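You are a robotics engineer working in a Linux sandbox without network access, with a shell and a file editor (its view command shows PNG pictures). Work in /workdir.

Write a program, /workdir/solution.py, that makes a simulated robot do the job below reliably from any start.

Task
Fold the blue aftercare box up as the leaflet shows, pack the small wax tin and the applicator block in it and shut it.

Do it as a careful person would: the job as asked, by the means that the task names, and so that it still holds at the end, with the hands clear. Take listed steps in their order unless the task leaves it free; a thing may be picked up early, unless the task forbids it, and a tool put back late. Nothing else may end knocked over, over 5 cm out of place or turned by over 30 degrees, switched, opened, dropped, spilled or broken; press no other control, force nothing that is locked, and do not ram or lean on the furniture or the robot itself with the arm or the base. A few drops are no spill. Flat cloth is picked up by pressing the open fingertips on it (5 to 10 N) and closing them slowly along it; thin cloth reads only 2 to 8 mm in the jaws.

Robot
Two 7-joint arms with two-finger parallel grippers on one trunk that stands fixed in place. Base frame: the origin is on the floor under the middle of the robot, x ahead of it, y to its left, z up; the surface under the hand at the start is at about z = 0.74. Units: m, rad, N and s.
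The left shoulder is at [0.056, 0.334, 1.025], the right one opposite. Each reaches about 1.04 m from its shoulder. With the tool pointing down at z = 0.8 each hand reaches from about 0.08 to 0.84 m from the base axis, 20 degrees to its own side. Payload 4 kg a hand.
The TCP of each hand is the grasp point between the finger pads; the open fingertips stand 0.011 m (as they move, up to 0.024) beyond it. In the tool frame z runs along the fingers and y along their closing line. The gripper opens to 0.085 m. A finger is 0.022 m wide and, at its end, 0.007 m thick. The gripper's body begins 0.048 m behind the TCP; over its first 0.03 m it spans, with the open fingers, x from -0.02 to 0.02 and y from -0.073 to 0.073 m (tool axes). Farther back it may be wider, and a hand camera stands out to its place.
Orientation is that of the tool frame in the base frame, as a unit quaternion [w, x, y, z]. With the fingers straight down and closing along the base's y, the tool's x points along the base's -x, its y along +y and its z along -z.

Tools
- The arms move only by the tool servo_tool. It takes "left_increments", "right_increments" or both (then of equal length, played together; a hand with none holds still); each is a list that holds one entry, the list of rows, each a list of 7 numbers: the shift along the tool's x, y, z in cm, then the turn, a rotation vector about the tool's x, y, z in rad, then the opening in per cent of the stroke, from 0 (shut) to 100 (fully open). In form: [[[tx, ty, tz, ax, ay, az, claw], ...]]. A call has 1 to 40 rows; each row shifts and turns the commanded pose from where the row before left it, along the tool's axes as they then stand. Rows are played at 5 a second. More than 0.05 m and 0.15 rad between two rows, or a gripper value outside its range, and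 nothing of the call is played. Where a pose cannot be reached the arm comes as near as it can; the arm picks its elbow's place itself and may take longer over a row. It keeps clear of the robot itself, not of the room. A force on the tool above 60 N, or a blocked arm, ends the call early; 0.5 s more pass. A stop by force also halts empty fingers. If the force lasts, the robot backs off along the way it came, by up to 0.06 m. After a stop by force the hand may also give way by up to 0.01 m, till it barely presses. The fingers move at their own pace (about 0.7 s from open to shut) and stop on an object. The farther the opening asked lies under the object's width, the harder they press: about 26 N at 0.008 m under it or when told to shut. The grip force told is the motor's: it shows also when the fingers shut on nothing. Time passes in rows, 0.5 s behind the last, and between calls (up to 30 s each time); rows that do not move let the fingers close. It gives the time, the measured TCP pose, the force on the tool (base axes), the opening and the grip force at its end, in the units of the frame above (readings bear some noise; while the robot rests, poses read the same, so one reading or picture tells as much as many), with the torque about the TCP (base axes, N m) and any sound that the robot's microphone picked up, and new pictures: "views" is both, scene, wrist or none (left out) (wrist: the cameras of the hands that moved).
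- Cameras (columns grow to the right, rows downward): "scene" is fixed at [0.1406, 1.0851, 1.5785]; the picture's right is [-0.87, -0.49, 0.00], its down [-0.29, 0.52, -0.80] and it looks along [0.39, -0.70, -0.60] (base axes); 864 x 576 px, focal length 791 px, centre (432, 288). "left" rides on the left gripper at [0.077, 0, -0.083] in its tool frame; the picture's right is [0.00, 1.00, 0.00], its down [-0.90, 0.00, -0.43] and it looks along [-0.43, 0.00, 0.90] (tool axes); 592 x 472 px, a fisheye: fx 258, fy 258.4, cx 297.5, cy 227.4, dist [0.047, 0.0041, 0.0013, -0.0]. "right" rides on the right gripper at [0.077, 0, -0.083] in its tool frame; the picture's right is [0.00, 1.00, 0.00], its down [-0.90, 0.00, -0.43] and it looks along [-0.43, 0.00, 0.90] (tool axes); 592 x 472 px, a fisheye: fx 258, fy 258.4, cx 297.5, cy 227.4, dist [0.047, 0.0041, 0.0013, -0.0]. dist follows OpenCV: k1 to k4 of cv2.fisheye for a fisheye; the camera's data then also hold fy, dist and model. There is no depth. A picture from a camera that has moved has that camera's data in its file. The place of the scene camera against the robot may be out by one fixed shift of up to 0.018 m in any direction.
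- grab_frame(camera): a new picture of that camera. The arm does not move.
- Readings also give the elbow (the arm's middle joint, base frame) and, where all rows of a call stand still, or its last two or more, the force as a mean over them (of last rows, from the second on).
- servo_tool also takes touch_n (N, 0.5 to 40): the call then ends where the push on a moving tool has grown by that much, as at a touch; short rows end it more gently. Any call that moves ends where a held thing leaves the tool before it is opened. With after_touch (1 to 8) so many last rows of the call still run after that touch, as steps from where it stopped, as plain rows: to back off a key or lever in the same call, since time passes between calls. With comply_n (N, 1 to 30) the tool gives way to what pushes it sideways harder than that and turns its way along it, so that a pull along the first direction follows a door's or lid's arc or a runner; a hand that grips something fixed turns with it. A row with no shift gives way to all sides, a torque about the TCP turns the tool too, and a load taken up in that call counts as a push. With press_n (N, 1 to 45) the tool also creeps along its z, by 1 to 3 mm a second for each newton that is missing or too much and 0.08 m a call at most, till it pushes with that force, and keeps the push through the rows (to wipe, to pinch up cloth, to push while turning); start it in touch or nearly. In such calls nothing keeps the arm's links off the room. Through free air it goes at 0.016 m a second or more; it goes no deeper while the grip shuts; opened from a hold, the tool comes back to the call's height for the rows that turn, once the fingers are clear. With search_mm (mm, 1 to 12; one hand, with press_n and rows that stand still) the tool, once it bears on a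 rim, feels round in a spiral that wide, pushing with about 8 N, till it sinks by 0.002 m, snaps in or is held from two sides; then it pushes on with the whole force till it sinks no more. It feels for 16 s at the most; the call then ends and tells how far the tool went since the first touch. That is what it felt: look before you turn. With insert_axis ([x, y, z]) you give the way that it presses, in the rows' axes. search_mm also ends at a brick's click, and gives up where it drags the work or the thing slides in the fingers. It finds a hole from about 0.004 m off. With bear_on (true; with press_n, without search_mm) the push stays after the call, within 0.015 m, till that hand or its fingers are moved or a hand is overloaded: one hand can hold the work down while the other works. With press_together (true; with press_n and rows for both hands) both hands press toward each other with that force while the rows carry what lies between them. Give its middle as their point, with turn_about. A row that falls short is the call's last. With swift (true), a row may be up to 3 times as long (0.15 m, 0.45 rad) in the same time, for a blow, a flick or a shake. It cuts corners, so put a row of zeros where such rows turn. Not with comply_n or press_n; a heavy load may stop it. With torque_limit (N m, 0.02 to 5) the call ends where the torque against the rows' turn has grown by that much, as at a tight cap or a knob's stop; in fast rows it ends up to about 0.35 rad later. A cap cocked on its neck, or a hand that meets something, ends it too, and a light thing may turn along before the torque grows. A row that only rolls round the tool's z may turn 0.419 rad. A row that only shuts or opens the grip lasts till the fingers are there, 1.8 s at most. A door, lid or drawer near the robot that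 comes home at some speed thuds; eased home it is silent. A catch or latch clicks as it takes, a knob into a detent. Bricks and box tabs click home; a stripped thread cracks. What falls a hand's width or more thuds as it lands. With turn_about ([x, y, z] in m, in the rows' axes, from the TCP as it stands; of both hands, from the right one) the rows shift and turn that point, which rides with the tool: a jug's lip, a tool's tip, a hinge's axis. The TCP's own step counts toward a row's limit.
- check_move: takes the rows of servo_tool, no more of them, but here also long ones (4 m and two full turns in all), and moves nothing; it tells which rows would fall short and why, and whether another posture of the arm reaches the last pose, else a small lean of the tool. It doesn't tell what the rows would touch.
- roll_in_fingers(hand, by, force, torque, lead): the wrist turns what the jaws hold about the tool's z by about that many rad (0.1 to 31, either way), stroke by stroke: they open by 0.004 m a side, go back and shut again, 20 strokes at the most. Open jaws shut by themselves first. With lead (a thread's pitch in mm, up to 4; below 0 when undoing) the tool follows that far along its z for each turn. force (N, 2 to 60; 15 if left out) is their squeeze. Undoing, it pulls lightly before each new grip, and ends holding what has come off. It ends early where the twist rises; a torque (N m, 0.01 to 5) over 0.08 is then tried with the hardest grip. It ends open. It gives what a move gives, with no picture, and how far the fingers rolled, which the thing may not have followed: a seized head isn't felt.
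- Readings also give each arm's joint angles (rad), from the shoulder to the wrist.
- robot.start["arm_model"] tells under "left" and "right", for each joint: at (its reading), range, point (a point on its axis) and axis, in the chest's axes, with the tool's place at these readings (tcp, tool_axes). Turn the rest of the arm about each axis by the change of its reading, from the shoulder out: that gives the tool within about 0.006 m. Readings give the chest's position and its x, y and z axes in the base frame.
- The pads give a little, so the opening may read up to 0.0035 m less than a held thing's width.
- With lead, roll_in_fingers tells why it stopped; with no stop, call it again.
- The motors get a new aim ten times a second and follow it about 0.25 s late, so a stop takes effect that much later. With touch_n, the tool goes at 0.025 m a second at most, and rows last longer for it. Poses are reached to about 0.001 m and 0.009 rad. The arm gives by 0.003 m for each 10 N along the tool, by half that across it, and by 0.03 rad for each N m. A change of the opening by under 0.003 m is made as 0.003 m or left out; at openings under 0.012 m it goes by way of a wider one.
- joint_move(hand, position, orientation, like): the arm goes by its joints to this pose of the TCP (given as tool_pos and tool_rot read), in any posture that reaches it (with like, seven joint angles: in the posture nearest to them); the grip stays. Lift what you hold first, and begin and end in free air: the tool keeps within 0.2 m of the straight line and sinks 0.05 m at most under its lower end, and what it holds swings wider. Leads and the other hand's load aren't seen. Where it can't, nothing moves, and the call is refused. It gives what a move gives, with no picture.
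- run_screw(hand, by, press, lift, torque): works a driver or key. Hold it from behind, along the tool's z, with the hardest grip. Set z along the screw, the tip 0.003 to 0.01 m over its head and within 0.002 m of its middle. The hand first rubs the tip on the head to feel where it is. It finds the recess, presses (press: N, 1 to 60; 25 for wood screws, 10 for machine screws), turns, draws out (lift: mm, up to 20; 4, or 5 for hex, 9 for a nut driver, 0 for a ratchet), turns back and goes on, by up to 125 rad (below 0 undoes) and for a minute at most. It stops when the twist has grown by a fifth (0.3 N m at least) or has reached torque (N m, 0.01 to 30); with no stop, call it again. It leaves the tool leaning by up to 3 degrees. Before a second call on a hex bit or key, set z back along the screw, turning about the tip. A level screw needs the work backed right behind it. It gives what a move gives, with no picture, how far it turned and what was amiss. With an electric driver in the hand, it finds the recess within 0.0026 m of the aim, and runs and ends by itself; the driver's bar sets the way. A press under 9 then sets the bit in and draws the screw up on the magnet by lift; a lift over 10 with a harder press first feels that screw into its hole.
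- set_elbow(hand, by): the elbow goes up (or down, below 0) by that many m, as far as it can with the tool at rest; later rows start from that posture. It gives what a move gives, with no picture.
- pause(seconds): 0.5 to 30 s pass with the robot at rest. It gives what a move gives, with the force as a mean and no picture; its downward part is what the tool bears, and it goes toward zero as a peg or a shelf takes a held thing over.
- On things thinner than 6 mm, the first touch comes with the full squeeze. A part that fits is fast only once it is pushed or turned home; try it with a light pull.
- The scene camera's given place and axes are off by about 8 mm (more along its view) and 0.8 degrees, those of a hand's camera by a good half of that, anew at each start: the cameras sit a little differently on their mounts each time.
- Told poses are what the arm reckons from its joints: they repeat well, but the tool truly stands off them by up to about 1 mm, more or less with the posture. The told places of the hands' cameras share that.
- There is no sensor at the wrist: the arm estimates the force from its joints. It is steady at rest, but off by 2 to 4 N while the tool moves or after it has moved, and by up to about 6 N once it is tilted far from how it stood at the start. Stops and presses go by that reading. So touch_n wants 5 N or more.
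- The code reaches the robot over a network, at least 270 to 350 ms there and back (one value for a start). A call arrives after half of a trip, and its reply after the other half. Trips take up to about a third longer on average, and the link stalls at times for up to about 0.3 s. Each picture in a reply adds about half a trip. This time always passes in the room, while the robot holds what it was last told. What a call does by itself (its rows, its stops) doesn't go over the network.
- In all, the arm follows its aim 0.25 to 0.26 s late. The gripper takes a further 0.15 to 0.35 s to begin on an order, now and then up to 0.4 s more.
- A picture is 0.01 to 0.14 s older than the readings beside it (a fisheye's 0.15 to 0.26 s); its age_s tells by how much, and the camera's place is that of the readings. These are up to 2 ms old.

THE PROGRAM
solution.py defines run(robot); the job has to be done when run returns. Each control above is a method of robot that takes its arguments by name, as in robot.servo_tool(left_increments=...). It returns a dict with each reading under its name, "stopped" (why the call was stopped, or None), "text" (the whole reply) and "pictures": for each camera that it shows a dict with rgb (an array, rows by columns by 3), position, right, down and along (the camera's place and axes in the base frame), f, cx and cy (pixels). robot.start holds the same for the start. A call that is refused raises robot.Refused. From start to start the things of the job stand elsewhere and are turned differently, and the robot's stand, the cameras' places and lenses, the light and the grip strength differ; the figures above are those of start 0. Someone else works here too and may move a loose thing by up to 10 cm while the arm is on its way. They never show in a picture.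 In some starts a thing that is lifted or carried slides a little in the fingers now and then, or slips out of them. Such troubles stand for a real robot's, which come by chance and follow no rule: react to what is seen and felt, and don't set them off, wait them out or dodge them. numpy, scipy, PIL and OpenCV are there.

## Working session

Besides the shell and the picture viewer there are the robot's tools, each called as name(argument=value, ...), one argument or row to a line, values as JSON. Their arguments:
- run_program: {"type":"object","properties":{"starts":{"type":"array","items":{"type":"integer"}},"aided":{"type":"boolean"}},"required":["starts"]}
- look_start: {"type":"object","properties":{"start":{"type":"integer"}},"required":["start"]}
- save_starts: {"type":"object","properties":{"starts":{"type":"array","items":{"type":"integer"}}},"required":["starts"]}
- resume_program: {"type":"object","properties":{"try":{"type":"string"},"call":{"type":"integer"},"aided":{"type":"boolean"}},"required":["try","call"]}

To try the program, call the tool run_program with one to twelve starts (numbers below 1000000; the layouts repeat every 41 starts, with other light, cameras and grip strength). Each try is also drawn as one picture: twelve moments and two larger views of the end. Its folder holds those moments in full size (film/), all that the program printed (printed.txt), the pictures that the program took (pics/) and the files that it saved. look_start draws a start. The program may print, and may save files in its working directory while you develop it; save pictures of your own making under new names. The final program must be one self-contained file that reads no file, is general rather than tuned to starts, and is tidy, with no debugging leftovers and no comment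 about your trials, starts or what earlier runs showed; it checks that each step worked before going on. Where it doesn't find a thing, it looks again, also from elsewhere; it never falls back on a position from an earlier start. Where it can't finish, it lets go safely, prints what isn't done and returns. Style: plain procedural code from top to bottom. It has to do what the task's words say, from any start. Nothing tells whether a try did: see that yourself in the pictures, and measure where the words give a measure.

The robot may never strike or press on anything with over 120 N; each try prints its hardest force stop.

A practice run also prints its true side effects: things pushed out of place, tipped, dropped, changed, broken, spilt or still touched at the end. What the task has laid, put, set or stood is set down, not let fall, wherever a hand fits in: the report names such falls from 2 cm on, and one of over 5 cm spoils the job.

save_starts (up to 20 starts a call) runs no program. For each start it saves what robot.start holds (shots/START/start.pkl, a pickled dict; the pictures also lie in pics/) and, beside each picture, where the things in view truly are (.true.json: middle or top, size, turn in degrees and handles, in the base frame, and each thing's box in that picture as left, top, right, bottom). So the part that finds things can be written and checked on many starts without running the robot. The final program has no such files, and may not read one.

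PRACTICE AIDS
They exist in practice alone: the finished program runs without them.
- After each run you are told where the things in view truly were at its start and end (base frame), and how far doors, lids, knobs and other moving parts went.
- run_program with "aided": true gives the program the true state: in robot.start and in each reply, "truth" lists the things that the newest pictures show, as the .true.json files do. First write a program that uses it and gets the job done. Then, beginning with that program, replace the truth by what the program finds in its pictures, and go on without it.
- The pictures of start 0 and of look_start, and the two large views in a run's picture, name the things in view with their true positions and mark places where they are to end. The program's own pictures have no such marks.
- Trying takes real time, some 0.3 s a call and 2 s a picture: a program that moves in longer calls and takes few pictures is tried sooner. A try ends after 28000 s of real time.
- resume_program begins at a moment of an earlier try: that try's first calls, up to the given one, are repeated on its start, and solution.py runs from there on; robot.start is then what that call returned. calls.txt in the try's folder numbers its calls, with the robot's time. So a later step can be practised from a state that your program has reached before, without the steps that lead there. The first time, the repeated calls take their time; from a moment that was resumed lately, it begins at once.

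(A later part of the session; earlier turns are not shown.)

```bash
cd /workdir && cat src/c_see.py
```

```text
# ---------------------------------------------------------------- seeing the card

def views_of(reply):
    views = []
    for name, picture in reply['pictures'].items():
        rgb = cv2.GaussianBlur(np.asarray(picture['rgb'], np.float32), (0, 0), 0.6)
        red, blue = rgb[..., 0], rgb[..., 2]
        views.append(SimpleNamespace(
            name=name, data=picture, rgb=rgb, blue=(blue - red) / (blue + red + 20),
            place=np.array(picture['position']) * 1000,
            axes=np.array([picture['right'], picture['down'], picture['along']]).T))
    return views


def look(*cameras):
    return [view for camera in cameras for view in views_of(arms.robot.grab_frame(camera=camera))]


def camera_pose(view, error=None):
    error = mount[view.name] if error is None else error
    return view.place + view.axes @ error[:3], view.axes @ turn(error[3:])


def project(view, points, error=None):
    place, axes = camera_pose(view, error)
    x, y, z = np.moveaxis((points - place) @ axes, -1, 0)
    lens = view.data
    if lens.get('model') == 'fisheye':
        r = np.hypot(x, y) + 1e-9
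        t = np.arctan2(r, z)
        scale = t * (1 + sum(k * t ** (2 * i + 2) for i, k in enumerate(lens['dist']))) / r
    else:
        scale = 1 / np.maximum(z, 1)
    return np.stack([lens['cx'] + lens['f'] * scale * x,
                     lens['cy'] + lens.get('fy', lens['f']) * scale * y], -1)


def sample(image, pixels):
    return cv2.remap(image, pixels.astype(np.float32), None, cv2.INTER_LINEAR)


def covered(eye, points, places, reach):
    """Which lines from the eye to the edge points meet another panel before this far past them."""
    hit = np.zeros(len(points), bool)
    distance = np.linalg.norm(points - eye, axis=1)
    for number, (rot, shift, panel) in enumerate(zip(*places, PANELS.values())):
        start, way = (eye - shift) @ rot, (points - eye) @ rot
        corners = np.array(panel[3], float)
        border = np.roll(corners, -1, 0) - corners
        for level in (0, 3):
            t = (level - start[2]) / (way[:, 2] + 1e-9)
            d = (start[:2] + t[:, None] * way[:, :2])[:, None] - corners
            side = d[..., 0] * border[:, 1] - d[..., 1] * border[:, 0]
            within = (side > 0).all(1) | (side < 0).all(1)
            hit |= within & (EDGE_PANEL != number) & (t > 0) & ((t - 1) * distance < reach)
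    return hit


def match_edges(view, places, width):
    """Pair the card's visible edges with steps from blue to tan or wood up to width mm away."""
    eye = camera_pose(view)[0]
    rot, shift = places[0][EDGE_PANEL], places[1][EDGE_PANEL]
    to_eye = eye - np.einsum('nij,nj->ni', rot, EDGE_POINT) - shift
    distance = np.linalg.norm(to_eye, axis=1)
    to_eye /= distance[:, None]
    facing = (rot[:, :, 2] * to_eye).sum(1)
    flat = EDGE_POINT + np.outer(np.sign(facing), (0, 0, 1.5)) + EDGE_OUT * ~EDGE_CUT[:, None]
    point = np.einsum('nij,nj->ni', rot, flat) + shift
    out = np.einsum('nij,nj->ni', rot, EDGE_OUT)
    pixel = project(view, point)
    normal = (project(view, point + np.cross(out, rot[:, :, 2])) - pixel)[:, ::-1] * (1, -1)
    normal /= np.linalg.norm(normal, axis=1, keepdims=True) + 1e-9
    normal *= np.sign((normal * (project(view, point + out) - pixel)).sum(1))[:, None]
    shown = (abs(facing) > 0.08) & ~covered(eye, point, places, -2.5)
    shown &= EDGE_CUT & ((out * to_eye).sum(1) > 0.35) | ~covered(eye, point + 4 * out, places, 1e4)

    per_mm = view.data['f'] / distance
    span = int(min(60, width * per_mm.max())) + 5
    steps = np.arange(-span, span + 1)
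    across = pixel[:, None] + steps[:, None] * normal[:, None]
    blue, tint = sample(view.blue, across), sample(view.rgb, across) @ (-1, 0, 1)
    runs = np.lib.stride_tricks.sliding_window_view(blue, 6, axis=1)
    before, after = runs[..., 2], runs[..., 3]
    step = (before > 0) & (after <= 0) & (runs[..., :3].max(2) > 0.18) & (runs[..., 3:].min(2) < -0.08)
    offset = np.where(step, steps[2:-3] - 0.15 + before / (abs(before - after) + 1e-9), 1e3)
    offset = offset[np.arange(len(offset)), abs(offset).argmin(1)]
    found = shown & (abs(offset) < np.maximum(width * per_mm, 1.5))
    bare = sample(view.blue, project(view, point - 4 * out)[None])[0] < -0.08
    plain = ((tint > 20 + 0.4 * tint[:, [span]]) | (abs(steps) > (width + 3) * per_mm[:, None])).all(1)
    return SimpleNamespace(found=found, missing=shown & ~found & (bare | plain), flat=flat, normal=normal,
                           pixel=pixel + offset[:, None] * normal, per_mm=per_mm, off=offset / per_mm)


def fit(views, creases=(), cameras=(), widths=(14, 8, 5, 3)):
    """Refine the box's place, these creases and these camera mounts; tell if the model fits."""
    spread = np.array([30, 30, 10] + [20] * len(creases) + [8, 8, 15, 1.5, 1.5, 1.5] * len(cameras))

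    def state(x):
        angle = {**box.angle, **{name: x[3 + i] + box.angle.get(name, 0) for i, name in enumerate(creases)}}
        errors = {**mount, **dict(zip(cameras, x[3 + len(creases):].reshape(-1, 6)))}
        return box.origin + (x[0], x[1], 0), rz(x[2]) @ box.axes, angle, errors

    def misfit(x):
        *pose, errors = state(x)
        rots, shifts = panel_places(*pose)
        parts = []
        for view, m in zip(views, matches):
            k = m.found
            point = np.einsum('nij,nj->ni', rots[EDGE_PANEL[k]], m.flat[k]) + shifts[EDGE_PANEL[k]]
            miss = ((project(view, point, errors[view.name]) - m.pixel[k]) * m.normal[k]).sum(1)
            parts.append(miss / m.per_mm[k])
        return np.concatenate(parts)

    x = np.zeros(len(spread))
    for width in np.repeat(widths, 2):
        places = panel_places(*state(x)[:3])
        mount.update(state(x)[3])
        matches = [match_edges(view, places, width) for view in views]
        miss = misfit(x)
        slope = np.array([misfit(x + 0.1 * unit) - miss for unit in np.eye(len(x))]).T * 10
        change = np.zeros(len(x))
        for _ in range(5):
            weighted = slope.T / (1 + ((miss + slope @ change) * 3 / width) ** 2) / 4
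            change = -np.linalg.solve(weighted @ slope + np.diag(spread ** -2.0),
                                      weighted @ miss + x / spread ** 2)
        x = x + change
    found = sum(m.found.sum() for m in matches)
    good = found >= 25 and sum(m.missing.sum() for m in matches) < 0.2 * found
    if good:
        box.origin, box.axes, box.angle, errors = state(x)
        mount.update(errors)
    return good


def agreement(views, origin, axes, angle, width=4):
    """How well the box, placed and folded like this, explains the pictures."""
    matches = [match_edges(view, panel_places(origin, axes, angle), width) for view in views]
    return sum((1 - 0.5 * np.minimum(abs(m.off[m.found]) / width, 1) ** 2).sum() - m.missing.sum()
               for m in matches)


def read_crease(views, name):
    """Measure the angle of one crease."""
    angles = np.arange(-60 if name[0] == 'ear' else 0, 118, 3)
    scores = [agreement(views, box.origin, box.axes, {**box.angle, name: a}) for a in angles]
    box.angle[name] = angles[np.argmax(scores - abs(angles - box.angle.get(name, 0)) / 50)]


def watch(hand, *waypoints):
    """Move, come to rest in free air and take pictures; a drift of the hand's aim is taken up there."""
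    views = views_of(go(hand, *waypoints, STAY, STAY, views='wrist'))
    (place, rot, gap), (true_place, true_rot) = arms.aim[hand], measured(hand)
    share = 1.0 if np.linalg.norm(true_place - place) > 3 else 0.5
    drift = Rotation.from_matrix(true_rot @ rot.T).as_rotvec(degrees=True)
    arms.aim[hand] = place + (true_place - place) * share, turn(drift, share) @ rot, gap
    return views


def inspect(views, *creases):
    """Bring the box's place and these creases up to date."""
    fit(views)
    for name in creases:
        read_crease(views, name)
    if not fit(views, creases):
        raise Trouble('the box does not look as it should')
```

```bash
cd /workdir && cat src/g_pack.py && cat dev/build.py && cat dev/l
```

```text
# ---------------------------------------------------------------- packing

PACKED_AT = {'tin': vec(0, -33), 'block': vec(0, 40)}


def is_packed(name):
    x, y = abs(to_box((*room.things[name], TABLE))[:2] - PACKED_AT[name])
    return x < 40 and y < 13


def grip_rotation(name, hand, place, yaw):
    """The upright grip across the thing that leaves most room for the fingers and the camera."""
    other = next(key for key in SIZE if key != name)
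    card = cKDTree(card_points()[:, :2])
    middle = 150 if hand == 'left' else -150
    choices = []
    for spin in np.arange(0, 360, 15 if name == 'tin' else 180) + yaw:
        rot = rz(spin) @ DOWN
        fingers = place + np.outer((-60, -40, 40, 60), rot[:2, 1])
        body = place + vec((100, 0), (-65, 0), (0, 75), (0, -75)) @ rot[:2, :2].T
        gaps = (card.query(fingers)[0].min(), on_map(room.clear, body).min() + 15,
                np.linalg.norm(fingers[1:3] - room.things[other], axis=1).min() - RADIUS[other], 35)
        twist = abs(wrap(spin - middle))
        choices.append((min(gaps) - 0.02 * twist - 5 * max(0, twist - 135), spin))
    return base_pose(*place, 0, max(choices)[1], 0)[1]


def carry_path(hand, goal, rot):
    """A way that keeps the load low over the table and rises only over the card."""
    card = to_box(card_points())
    swing = (lean_and_spin(hand, box.axes @ rot @ mirror())[1] - lean_and_spin(hand, arms.aim[hand][1])[1])
    path = []
    for t in np.linspace(0, 1, 22):
        point = aimed(hand)[:2] * (1 - t) + goal * t
        apart = np.maximum(np.linalg.norm(card[:, :2] - point, axis=1) - 70, 0)
        path.append((vec(*point, max(42, (card[:, 2] + 42 - 1.5 * apart).max()) + 10),
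                     rz(mirror()[1, 1] * swing * (t - 1)) @ rot, None))
    return path


def pack(name):
    hand, place, yaw = hover_over(name)
    if is_packed(name):
        return
    for _ in range(3):
        if np.linalg.norm(place - SHOULDER[hand][:2]) < 685 and on_map(room.clear, place) > 95:
            break
        slide_thing(hand, name, card_points()[:, :2])
        hand, place, yaw = hover_over(name)
    width = SIZE[name][1]
    rot = grip_rotation(name, hand, place, yaw)
    seen = confirm(watch(hand, at(to_box((*place, TABLE + 115)), rot, 85)), name)
    rot = grip_rotation(name, hand, *seen) if name == 'block' else rot
    x, y, _ = to_box((*seen[0], TABLE))
    in_tray = max(abs(x), abs(y)) < 80
    gap = width + (10 if in_tray else 22)
    go(hand, at((x, y, 70), rot, gap), at((x, y, 30), rot, gap), step=20)
    go(hand, (at((x, y, 5 + 3 * in_tray), rot, width)[0], rot, gap), step=5, touch_n=10)
    go(hand, *jaws(width - 12))
    if not holds(hand) or opening(hand) > width + 5:
        go(hand, *jaws(gap))
        raise Trouble(f'the {name} did not come into the fingers')

    rot = ACROSS if name == 'block' else outward(hand) @ rz(180)
    go(hand, *carry_path(hand, PACKED_AT[name], rot), STAY, step=25, carrying=True)
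    room.things[name] = to_base((*PACKED_AT[name], 0))[:2]
    go(hand, (at((*PACKED_AT[name], 5), rot, width)[0], None, None), step=5, touch_n=8, carrying=True)
    if aimed(hand)[2] > 45:
        go(hand, *carry_path(hand, vec(x, y), rot), step=25, carrying=True)
        room.things[name] = seen[0]
        raise Trouble(f'the {name} did not go down into the box')
    go(hand, *jaws(width + 8), above(hand, 100), step=12)
    confirm(watch(hand, above(hand, 130), (None, None, 85)), name)
    if not is_packed(name):
        raise Trouble(f'the {name} does not lie in the box')


def pack_tin():
    pack('tin')


def pack_block():
    pack('block')


# ---------------------------------------------------------------- shutting

def straddle(lid):
    """B's rear finger stays behind the back wall while its front finger pushes the lid to this angle."""
    rear = vec(0, 84.5, 40)
    front = min((on_lid(90, lid, 0, along, -1.5) for along in np.arange(60, 100, 0.25)),
                key=lambda point: abs(np.linalg.norm(point - rear) - 86))
    return at(rear, rx(-heading((rear[1] - front[1], front[2] - rear[2]))) @ ACROSS, 85, (0, -42.5, 0))


def look_at_box(*creases):
    paths = {F: [above(F, 200), at((0, -110, 150), outward(F, 10), 70), STAY, STAY],
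             B: [above(B, 250), at((-70, 150, 230), ACROSS, 85), STAY, STAY]}
    inspect(views_of(play(paths, views='wrist')), *creases)


def shut():
    look_at_box('back', 'lid')
    rot = outward(F, 42)
    stop = at((0, -86, 45), rot, 70, HEEL)
    go(F, at((0, -105, 80), rot, 70, HEEL), at((0, -95, 45), rot, 70, HEEL), stop, step=20)

    def behind(y, z, lean):
        return at((0, y, z), rx(-lean) @ ACROSS, 85, (0, -42.5, 0))

    go(B, behind(365, 200, 40), behind(365, 15, 50), STAY)
    go(B, behind(230, 15, 55), behind(150, 30, 55), behind(110, 40, 55), straddle(60), STAY, step=12)
    box.angle.update(back=90, lid=60)
    views = watch(F, at((0, -125, 55), rot, 70, HEEL), at((0, -135, 150), outward(F, 20), 0, HEEL)) + look(B)
    inspect(views, 'lid', 'flap')

    def tuck(lid, flap):
        crease = on_lid(90, lid, 0, 153, 0)
        return at(crease + rx(90 + lid + flap) @ (0, min(28, crease[2] - 69), -1.5), rot, 0, HEEL)

    go(F, at((0, -125, 110), rot, 0, HEEL))
    go(F, *[tuck(60, flap) for flap in np.linspace(40, 106, 7)], STAY, step=6)
    angles = np.linspace(60, 79, 12)
    play({B: [straddle(a) for a in angles], F: [tuck(a, 106 - 2 * max(0, a - 74)) for a in angles]})
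    go(F, at((0, -100, 72), rot, 0, HEEL), at((0, -110, 110), outward(F, 25), 0))
    go(B, *map(straddle, range(80, 92)), STAY)
    go(F, at((0, -55, 75), outward(F, 20), 0, TOE), at((0, -55, 58), outward(F, 20), 0, TOE), step=12)
    go(F, at((0, -55, 38), outward(F, 20), 0, TOE), step=3, touch_n=15)
    let_go(F, 110)
    go(B, (aimed(B) + (0, 12, 10), None, None), (aimed(B) + (0, 20, 50), None, None), step=6)
    box.angle.update(lid=92, flap=88)
    look_at_box('lid')
    if box.angle['lid'] < 87:
        raise Trouble('the lid does not stay down')


STEPS = (('set the blank out', set_out), ('fold up the sides', fold_sides),
         ('fold in the back ears', fold_back_ears), ('fold in the front ears', fold_front_ears),
         ('raise the front wall', raise_front), ('roll the front wall over and lock it', lock_front),
         ('raise the back wall', raise_back), ('fold the wings', fold_wings), ('fold the flap', fold_flap),
         ('pack the tin', pack_tin), ('pack the block', pack_block), ('shut the lid', shut))


def run(robot):
    arms.robot, arms.reading = robot, robot.start
    arms.aim = {hand: (*measured(hand), min(85, opening(hand))) for hand in SHOULDER}
    for number, (task, step) in enumerate(STEPS):
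        for _ in range(TRIES):
            try:
                step()
                break
            except Trouble as trouble:
                print(f'Trying to {task}: {trouble}')
                clear_hands()
        else:
            print('Not done:', '; '.join(name for name, _ in STEPS[number:]))
            return
    print('The box is folded, packed and shut.')
import sys,glob,base64,zlib
# build.py [final] | key=value: last=N tries=N pics=a,b state=RUN:CALL
src=''.join(open(f).read() for f in sorted(glob.glob('/workdir/src/[a-y]_*.py')))
if sys.argv[1:]!=['final']:
    o=dict(a.split('=') for a in sys.argv[1:]); st=''
    if 'state' in o:
        r,c=o['state'].split(':'); f=sorted(glob.glob(f'/workdir/runs/{int(r):03d}_*/state_*{c}*.pkl'))[0]; print(f); st=base64.b64encode(zlib.compress(open(f,'rb').read())).decode()
    src+=f"\n_LAST={o.get('last',99)}; _TRIES={o.get('tries',1)}; _PICS={o.get('pics','').split(',')}; _SPLIT={o.get('split','').split(',')}; _STATE={st!r}\n"+open('/workdir/dev/harness.py').read()
    if 'exp' in o: src+=open(f"/workdir/dev/{o['exp']}.py").read()
open('/workdir/solution.py','w').write(src); compile(src,'s','exec')
#!/bin/bash
# l [run] [from] : show dev.log
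d=$(ls -d /workdir/runs/${1:+$(printf %03d $1)}* | tail -1); echo $d
tail -n +${2:-1} $d/dev.log | sed -E 's/stopped in row ([0-9]+) \([a-z]+ hand\): the force on the tool changed.*/TOUCH \1/; s/stopped in row ([0-9]+) \([a-z]+ hand\): the held thing left.*/LEFT \1/; s/\[ +/[/g; s/ +/ /g; s/-0([] ])/0\1/g' | cut -c1-${3:-200}
```

```bash
cd /workdir && cat src/d_room.py src/e_setout.py
```

```text
# ---------------------------------------------------------------- the table and the loose things

CELL = 4
MAP_CORNER = vec(60, -760)
MAP = np.stack(np.meshgrid(np.arange(290), np.arange(440), indexing='ij'), -1) * CELL + MAP_CORNER
SIZE = {'tin': (56, 56), 'block': (80, 50)}
RADIUS = {'tin': 28, 'block': 46}
GRIPPER_ROW = 310  # below this row a hand's camera sees mostly its own gripper
OUTLINE = EDGE_POINT[EDGE_CUT][::4, :2]


def from_above(view, image, grid, height):
    return sample(image, project(view, np.dstack([grid, np.full(grid.shape[:2], TABLE + height)])))


def disc(cells):
    return cv2.getStructuringElement(cv2.MORPH_ELLIPSE, (cells, cells))


def footprint(origin, axes, shape, corner):
    """The cells of a map that the flat blank covers."""
    mask = np.zeros(shape, np.uint8)
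    for panel in PANELS.values():
        cells = (origin[:2] + np.array(panel[3]) @ axes[:2, :2].T - corner) / CELL
        cv2.fillConvexPoly(mask, np.round(cells[:, ::-1]).astype(np.int32), 1)
    return mask


def on_map(field, points):
    cells = np.clip(np.round((points - MAP_CORNER) / CELL).astype(int), 0, np.array(field.shape) - 1)
    return field[cells[..., 0], cells[..., 1]]


def depth_in(mask):
    """The distance to the border of a region, negative outside it."""
    mask = mask.astype(np.uint8)
    return CELL * (cv2.distanceTransform(mask, cv2.DIST_L2, 5).clip(0, 999)
                   - cv2.distanceTransform(1 - mask, cv2.DIST_L2, 5).clip(0, 999))


def find_blank(views):
    """Search the whole table for the flat blank."""
    blue = np.array([from_above(view, view.blue, MAP, 3) for view in views])
    votes = np.clip((blue > 0.2).sum(0) - (blue < -0.08).sum(0), -1, 1).astype(np.float32)
    guesses = []
    for yaw in range(0, 360, 4):
        shape = footprint(vec(0, 0), rz(yaw), (191, 191), vec(-95, -95) * CELL)
        score = cv2.filter2D(votes, -1, 2.0 * shape - cv2.dilate(shape, disc(13)), borderType=cv2.BORDER_CONSTANT)
        guesses.append((score.max() / shape.sum(), yaw, *MAP.reshape(-1, 2)[score.argmax()]))
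    best = max(guesses)
    opposite = max(guess for guess in guesses if abs(wrap(guess[1] - best[1])) > 150)
    near = [view for view in views if view.name != 'scene']
    fits = []
    for score, yaw, x, y in (best, opposite):
        box.origin, box.axes = vec(x, y, TABLE), rz(yaw) @ np.diag([1 if cos(yaw) > 0 else -1, 1, 1])
        if score > 0.6 and fit(near, widths=(20, 12, 8)):
            fits.append((agreement(near, box.origin, box.axes, {}, 8), box.origin, box.axes))
    if fits:
        _, box.origin, box.axes = max(fits, key=lambda entry: entry[0])
    return bool(fits)


def find_thing(views, name, grid=MAP):
    """The place and heading of the tin or the block, or None, from the nearest picture that shows it."""
    cell = grid[1, 0, 0] - grid[0, 0, 0]
    length, width = SIZE[name]
    sightings = []
    for view in views:
        red, green, blue = np.moveaxis(from_above(view, view.rgb, grid, 17) + 8, -1, 0)
        if name == 'tin':
            mask = (green > 1.15 * red) & (green > 0.86 * blue) & (blue > 0.78 * green)
        else:
            light = np.percentile(view.rgb[::4, ::4].max(2), 85)
            mask = (abs(np.log(blue / red) - 0.04) < 0.32) & (green < 0.72 * light) & (green > 0.16 * light)
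        yellow = (green > 2 * blue) & (red > green)
        mask = cv2.morphologyEx(mask.astype(np.uint8), cv2.MORPH_OPEN, disc(3 if cell > 2 else 7))
        for contour in cv2.findContours(mask, cv2.RETR_LIST, cv2.CHAIN_APPROX_NONE)[0]:
            border = grid[contour[:, 0, 1], contour[:, 0, 0]].astype(np.float32)
            middle, (a, b), yaw = cv2.minAreaRect(border)
            fill = cv2.contourArea(cv2.convexHull(border)) / max(a * b, 1)
            error = max(abs(max(a, b) + cell - length), abs(min(a, b) + cell - width))
            distance = np.linalg.norm(view.place - (*middle, TABLE))
            if error > 7 + distance / 70 or abs(fill - (0.79 if name == 'tin' else 0.95)) > 0.12:
                continue
            if view.name != 'scene' and project(view, vec(*middle, TABLE + 17))[1] > GRIPPER_ROW:
                continue
            apart = np.linalg.norm(grid - middle, axis=2)
            if name == 'block' and distance > 400 and yellow[apart < 70].sum() * cell ** 2 < 60:
                continue
            if name == 'tin' and red[apart < 15].max() < np.median(red[apart < 25]) + 25:
                continue
            sightings.append((distance + 20 * error, vec(*middle), yaw if a > b else yaw + 90))
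    if not sightings:
        return None
    _, room.things[name], yaw = min(sightings, key=lambda entry: entry[0])
    return room.things[name], yaw


def map_table(views):
    """Find the table's border, and what stands on it besides the blank and the two things."""
    blank = footprint(box.origin, box.axes, MAP.shape[:2], MAP_CORNER)
    ring = abs(depth_in(blank) + 35) < 15
    votes = np.zeros(MAP.shape[:2])
    for view in views:
        red, green, blue = np.moveaxis(np.log(cv2.blur(from_above(view, view.rgb, MAP, 0), (3, 3)) + 4), -1, 0)
        warmth = red - blue
        warm = (warmth > 0.15) & (red > 3.7)
        if (ring & warm).sum() < 100:
            continue
        redness = red - green - 0.35 * warmth
        bright = warm & (warmth > 0.55 * np.median(warmth[ring & warm]))
        wood = abs(redness - np.median(redness[ring & warm])) < 0.06
        votes += bright * np.where(wood, 1, -0.7) * (0.6 if view.name == 'scene' else 1)
    known = depth_in(blank) > -14
    for name, place in room.things.items():
        known |= np.linalg.norm(MAP - place, axis=2) < RADIUS[name] + 18
    wood = cv2.morphologyEx((votes > 0).astype(np.uint8), cv2.MORPH_OPEN, disc(7))
    labels = cv2.connectedComponents(wood | known)[1]
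    table = np.zeros_like(wood)
    cv2.fillConvexPoly(table, cv2.convexHull(cv2.findNonZero(wood * (labels == labels[blank > 0][0]))), 1)
    room.inside = depth_in(table)
    taken = (room.inside > 25) & (votes <= 0) & ~known
    room.clear = -depth_in(cv2.morphologyEx(taken.astype(np.uint8), cv2.MORPH_OPEN, disc(7)))


# The farthest places of the wrists, the room that the hands sweep, and where the fingertips
# come down on the table while the box is folded, all in the box frame.
FRONT_WRISTS = vec((30, -82, 350), (-5, -116, 420), (100, -175, 340), (82, -125, 305), (156, -230, 225),
                   (0, -125, 375), (0, 38, 345))
BACK_WRISTS = vec((192, 118, 325), (208, 160, 315), (98, 495, 465), (0, 82, 525), (0, 620, 280),
                  (-220, -78, 350), (0, 50, 375))
SWEPT = vec(*[(x, y) for x in (-150, 0, 120, 240) for y in range(-40, 161, 50)],
            *[(x, y) for x in (-120, 0, 100, 190) for y in (-150, -100, 210, 260, 310)],
            *[(x, y) for x in (-60, 20, 95) for y in (-270, -210, 360, 410, 450)])
LANDINGS = vec(*[(s * x, y) for s in SIDES for x in (150, 190) for y in (10, 55)],
               (0, -210), (0, -240), (0, 350), (0, 375))


def choose_workplace():
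    """Where both arms reach all of the blank with room to work; also the way there as outlines."""
    best = None
    spots = MAP[70:160:2, 130:320:2].reshape(-1, 1, 2)
    start_yaw = heading(box.axes[:, 0])
    for yaw in [*range(-24, 25, 4), np.clip(start_yaw, -24, 24)]:
        def placed(points, share=1.0):
            axes = rz((yaw - start_yaw) * share) @ box.axes
            return box.origin[:2] + (spots - box.origin[:2]) * share + points[:, :2] @ axes[:2, :2].T

        def lack(room_left):
            return np.maximum(-room_left, 0).max(1)

        moved = np.linalg.norm(spots[:, 0] - box.origin[:2], axis=1) + 2 * abs(yaw - start_yaw)
        cost = 0.1 * moved + 0.8 * abs(yaw)
        for hand, wrists in ((F, FRONT_WRISTS), (B, BACK_WRISTS)):
            spare = WRIST_REACH - np.hypot(np.linalg.norm(placed(wrists) - SHOULDER[hand][:2], axis=2),
                                           wrists[:, 2] + TABLE - SHOULDER[hand][2])
            cost += 20 * lack(spare) + 0.7 * lack(spare - 30)
        cost += 20 * lack(on_map(room.inside, placed(vec((0, 45), (0, -45), (-30, -80)))) - 30)
        cost += 1.5 * lack(on_map(room.inside, placed(vec(*PANELS['floor'][3]))) - 15)
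        cost += 0.7 * lack(on_map(room.inside, placed(vec((0, -195), (0, 335)))) - 15)
        clear = on_map(room.clear, placed(SWEPT))
        cost += 10 * lack(clear - 10) + 0.5 * lack(clear - 40)
        way = np.concatenate([placed(OUTLINE, share) for share in (0.3, 0.65, 1)] + [placed(LANDINGS)], 1)
        cost += 5 * lack(on_map(room.clear, way) - 5)
        for name, place in room.things.items():
            overlap = lack(np.linalg.norm(way - place, axis=2) - RADIUS[name] - 10)
            cost += 30 * (overlap > 0) + 0.3 * overlap
        i = cost.argmin()
        if best is None or cost[i] < best[0]:
            best = cost[i], spots[i, 0], yaw, way[i]
    return best[1:]


# ---------------------------------------------------------------- setting out

def surveys():
    """Pictures of the table from one pair of viewpoints after another."""
    for left, right in (((470, 330), (500, -110)), ((430, 600), (460, 150)), ((470, 80), (450, -420))):
        paths = {hand: [above(hand, 280), base_pose(*place, 280, spin, 85), STAY]
                 for hand, place, spin in (('left', left, 90), ('right', right, -90))}
        yield views_of(play(paths, views='both'))


def nearest_hand(place):
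    """The hand with the shorter way to a place; the other one makes room."""
    near, far = sorted(SHOULDER, key=lambda hand: np.linalg.norm(place[:2] - SHOULDER[hand][:2]))
    stand_aside(far)
    return near


def reaching(hand, place, height, short=0.0):
    """Shut fingers over a place, or short of it to see it; the farther off, the more they lean."""
    arm = place - SHOULDER[hand][:2]
    lean = np.clip((np.linalg.norm(arm) - 600) / 5.3, 25, 55)
    point = vec(*place, TABLE + height) - rz(heading(arm))[:, 0] * short * height * sin(lean - 15)
    return at(to_box(point), box.axes.T @ rz(heading(arm)) @ ry(-lean) @ ACROSS @ mirror(), 0, HEEL)


def around(place):
    return np.stack(np.meshgrid(*[np.arange(-170, 171)] * 2, indexing='ij'), -1) + place


def hover_over(name):
    """Go to a loose thing and see it from above; if it is gone, search the table for it."""
    elsewhere = surveys()
    for _ in range(5):
        place = room.things[name]
        hand = nearest_hand(place)
        views = watch(hand, above(hand, 230), reaching(hand, place, 205, short=0.8))
        seen = find_thing(views, name, around(place))
        if seen and np.linalg.norm(seen[0] - place) < 50:
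            return hand, *seen
        if not seen and not any(find_thing(views, name) for views in elsewhere):
            break
    raise Trouble(f'the {name} was not found')


def confirm(views, name):
    """See a thing once more, from close by, just before touching it."""
    place = room.things[name]
    seen = find_thing(views, name, around(place))
    if not seen or np.linalg.norm(seen[0] - place) > 25:
        raise Trouble(f'the {name} is no longer where it was')
    return seen


def card_points():
    """Points all over the edges of the box as it is folded now, in the base frame."""
    rots, shifts = panel_places(box.origin, box.axes, box.angle)
    return (np.einsum('nij,nj->ni', rots[EDGE_PANEL], EDGE_POINT) + shifts[EDGE_PANEL])[::3]


def free_spot(name, hand, reserved):
    """The nearest place, with a clear way to it, where the thing is out of the way and easy to take."""
    start, radius = room.things[name], RADIUS[name]
    spots = MAP[::2, ::2][(room.inside > 55)[::2, ::2]]
    other = next(key for key in SIZE if key != name)
    card = cKDTree(card_points()[:, :2])

    def gaps(points):
        return np.array([card.query(points)[0], on_map(room.clear, points),
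                         np.linalg.norm(points - room.things[other], axis=1) - RADIUS[other]]) - radius

    reach = np.linalg.norm(spots - SHOULDER[hand][:2], axis=1)
    margins = [650 - reach, reach - 380, on_map(room.clear, spots) - 125, *(gaps(spots) - 45),
               cKDTree(reserved).query(spots)[0] - radius - 30]
    for share in np.linspace(0.1, 0.9, 9):
        margins += [*3 * (gaps(start + (spots - start) * share) - np.minimum(gaps(start[None]) - 4, 10))]
    cost = np.linalg.norm(spots - start, axis=1) - 20 * np.minimum(margins, 0).sum(0)
    return spots[cost.argmin()]


def slide_thing(hand, name, reserved):
    """Slide a loose thing to a free spot with a fingertip on its top."""
    place = room.things[name]
    goal = free_spot(name, hand, reserved)
    place, _ = confirm(watch(hand, reaching(hand, place, 85, short=1.5)), name)
    go(hand, reaching(hand, place, 50), reaching(hand, place, 28))
    go(hand, reaching(hand, place, 4), step=4, touch_n=5)
    drag(hand, [(aimed(hand) + vec(*goal - place, 0) @ box.axes * (1 + 15 / (1 + np.linalg.norm(goal - place))), None, None)], 5)
    room.things[name] = goal


def slide_box(spot, yaw):
    """Slide and turn the box with two open fingertips on its floor."""
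    hand = nearest_hand(box.origin)
    rot = outward(hand) @ rz(180)
    for _ in range(4):
        inspect(watch(hand, above(hand, 200), at((0, 0, 200), rot, 70)))
        way = to_box((*spot, TABLE))
        swing = heading(rz(yaw)[:, 0] @ box.axes)
        if np.linalg.norm(way) < 12 and abs(swing) < 3:
            return
        go(hand, at((0, 0, 70), rot, 70), at((0, 0, 12), rot, 70), STAY)
        go(hand, at((0, 0, -12), rot, 70), step=3, touch_n=6)
        count = int(max(np.linalg.norm(way) / 8, abs(swing) / 2)) + 2
        path = [(aimed(hand) + way * t, rz(swing * t) @ rot, 70) for t in np.linspace(0, 1, count)]
        drag(hand, path, 18)
        box.origin, box.axes = vec(*measured(hand)[0][:2], TABLE), box.axes @ rz(swing)
    raise Trouble('the box does not follow the fingers')


def set_out():
    """Find everything, slide the blank to where both arms reach it, and true the cameras on it."""
    global F, B
    views = [] if room.things else views_of(arms.robot.start)
    for more in surveys():
        views += more
        if find_blank(views) and all(find_thing(views, name) for name in SIZE):
            break
    else:
        raise Trouble('the blank, the tin and the block were not all found')
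    F, B = ('right', 'left') if np.linalg.det(box.axes) > 0 else ('left', 'right')
    map_table(views)
    spot, yaw, way = choose_workplace()
    for name in sorted(SIZE, key=lambda key: -np.linalg.norm(room.things[key] - box.origin[:2])):
        if np.linalg.norm(way - room.things[name], axis=1).min() < RADIUS[name] + 10:
            slide_thing(hover_over(name)[0], name, way)
    slide_box(spot, yaw)

    views = []
    for front, back in (
            (at((0, -80, 170), outward(B), 85), at((0, 220, 170), outward(F), 85)),
            (at((-75, -55, 110), ACROSS, 85), at((-75, 175, 110), ACROSS, 85)),
            (at((0, -30, 90), outward(F, 20), 0), at((0, 130, 150), outward(B, 10), 0))):
        views += views_of(play({F: [above(F, 170), front, STAY, STAY], B: [above(B, 170), back, STAY, STAY]},
                               views='wrist'))
    if not (find_blank(views) and fit(views, cameras=(F, B))):
        raise Trouble('the blank did not lie still')
```

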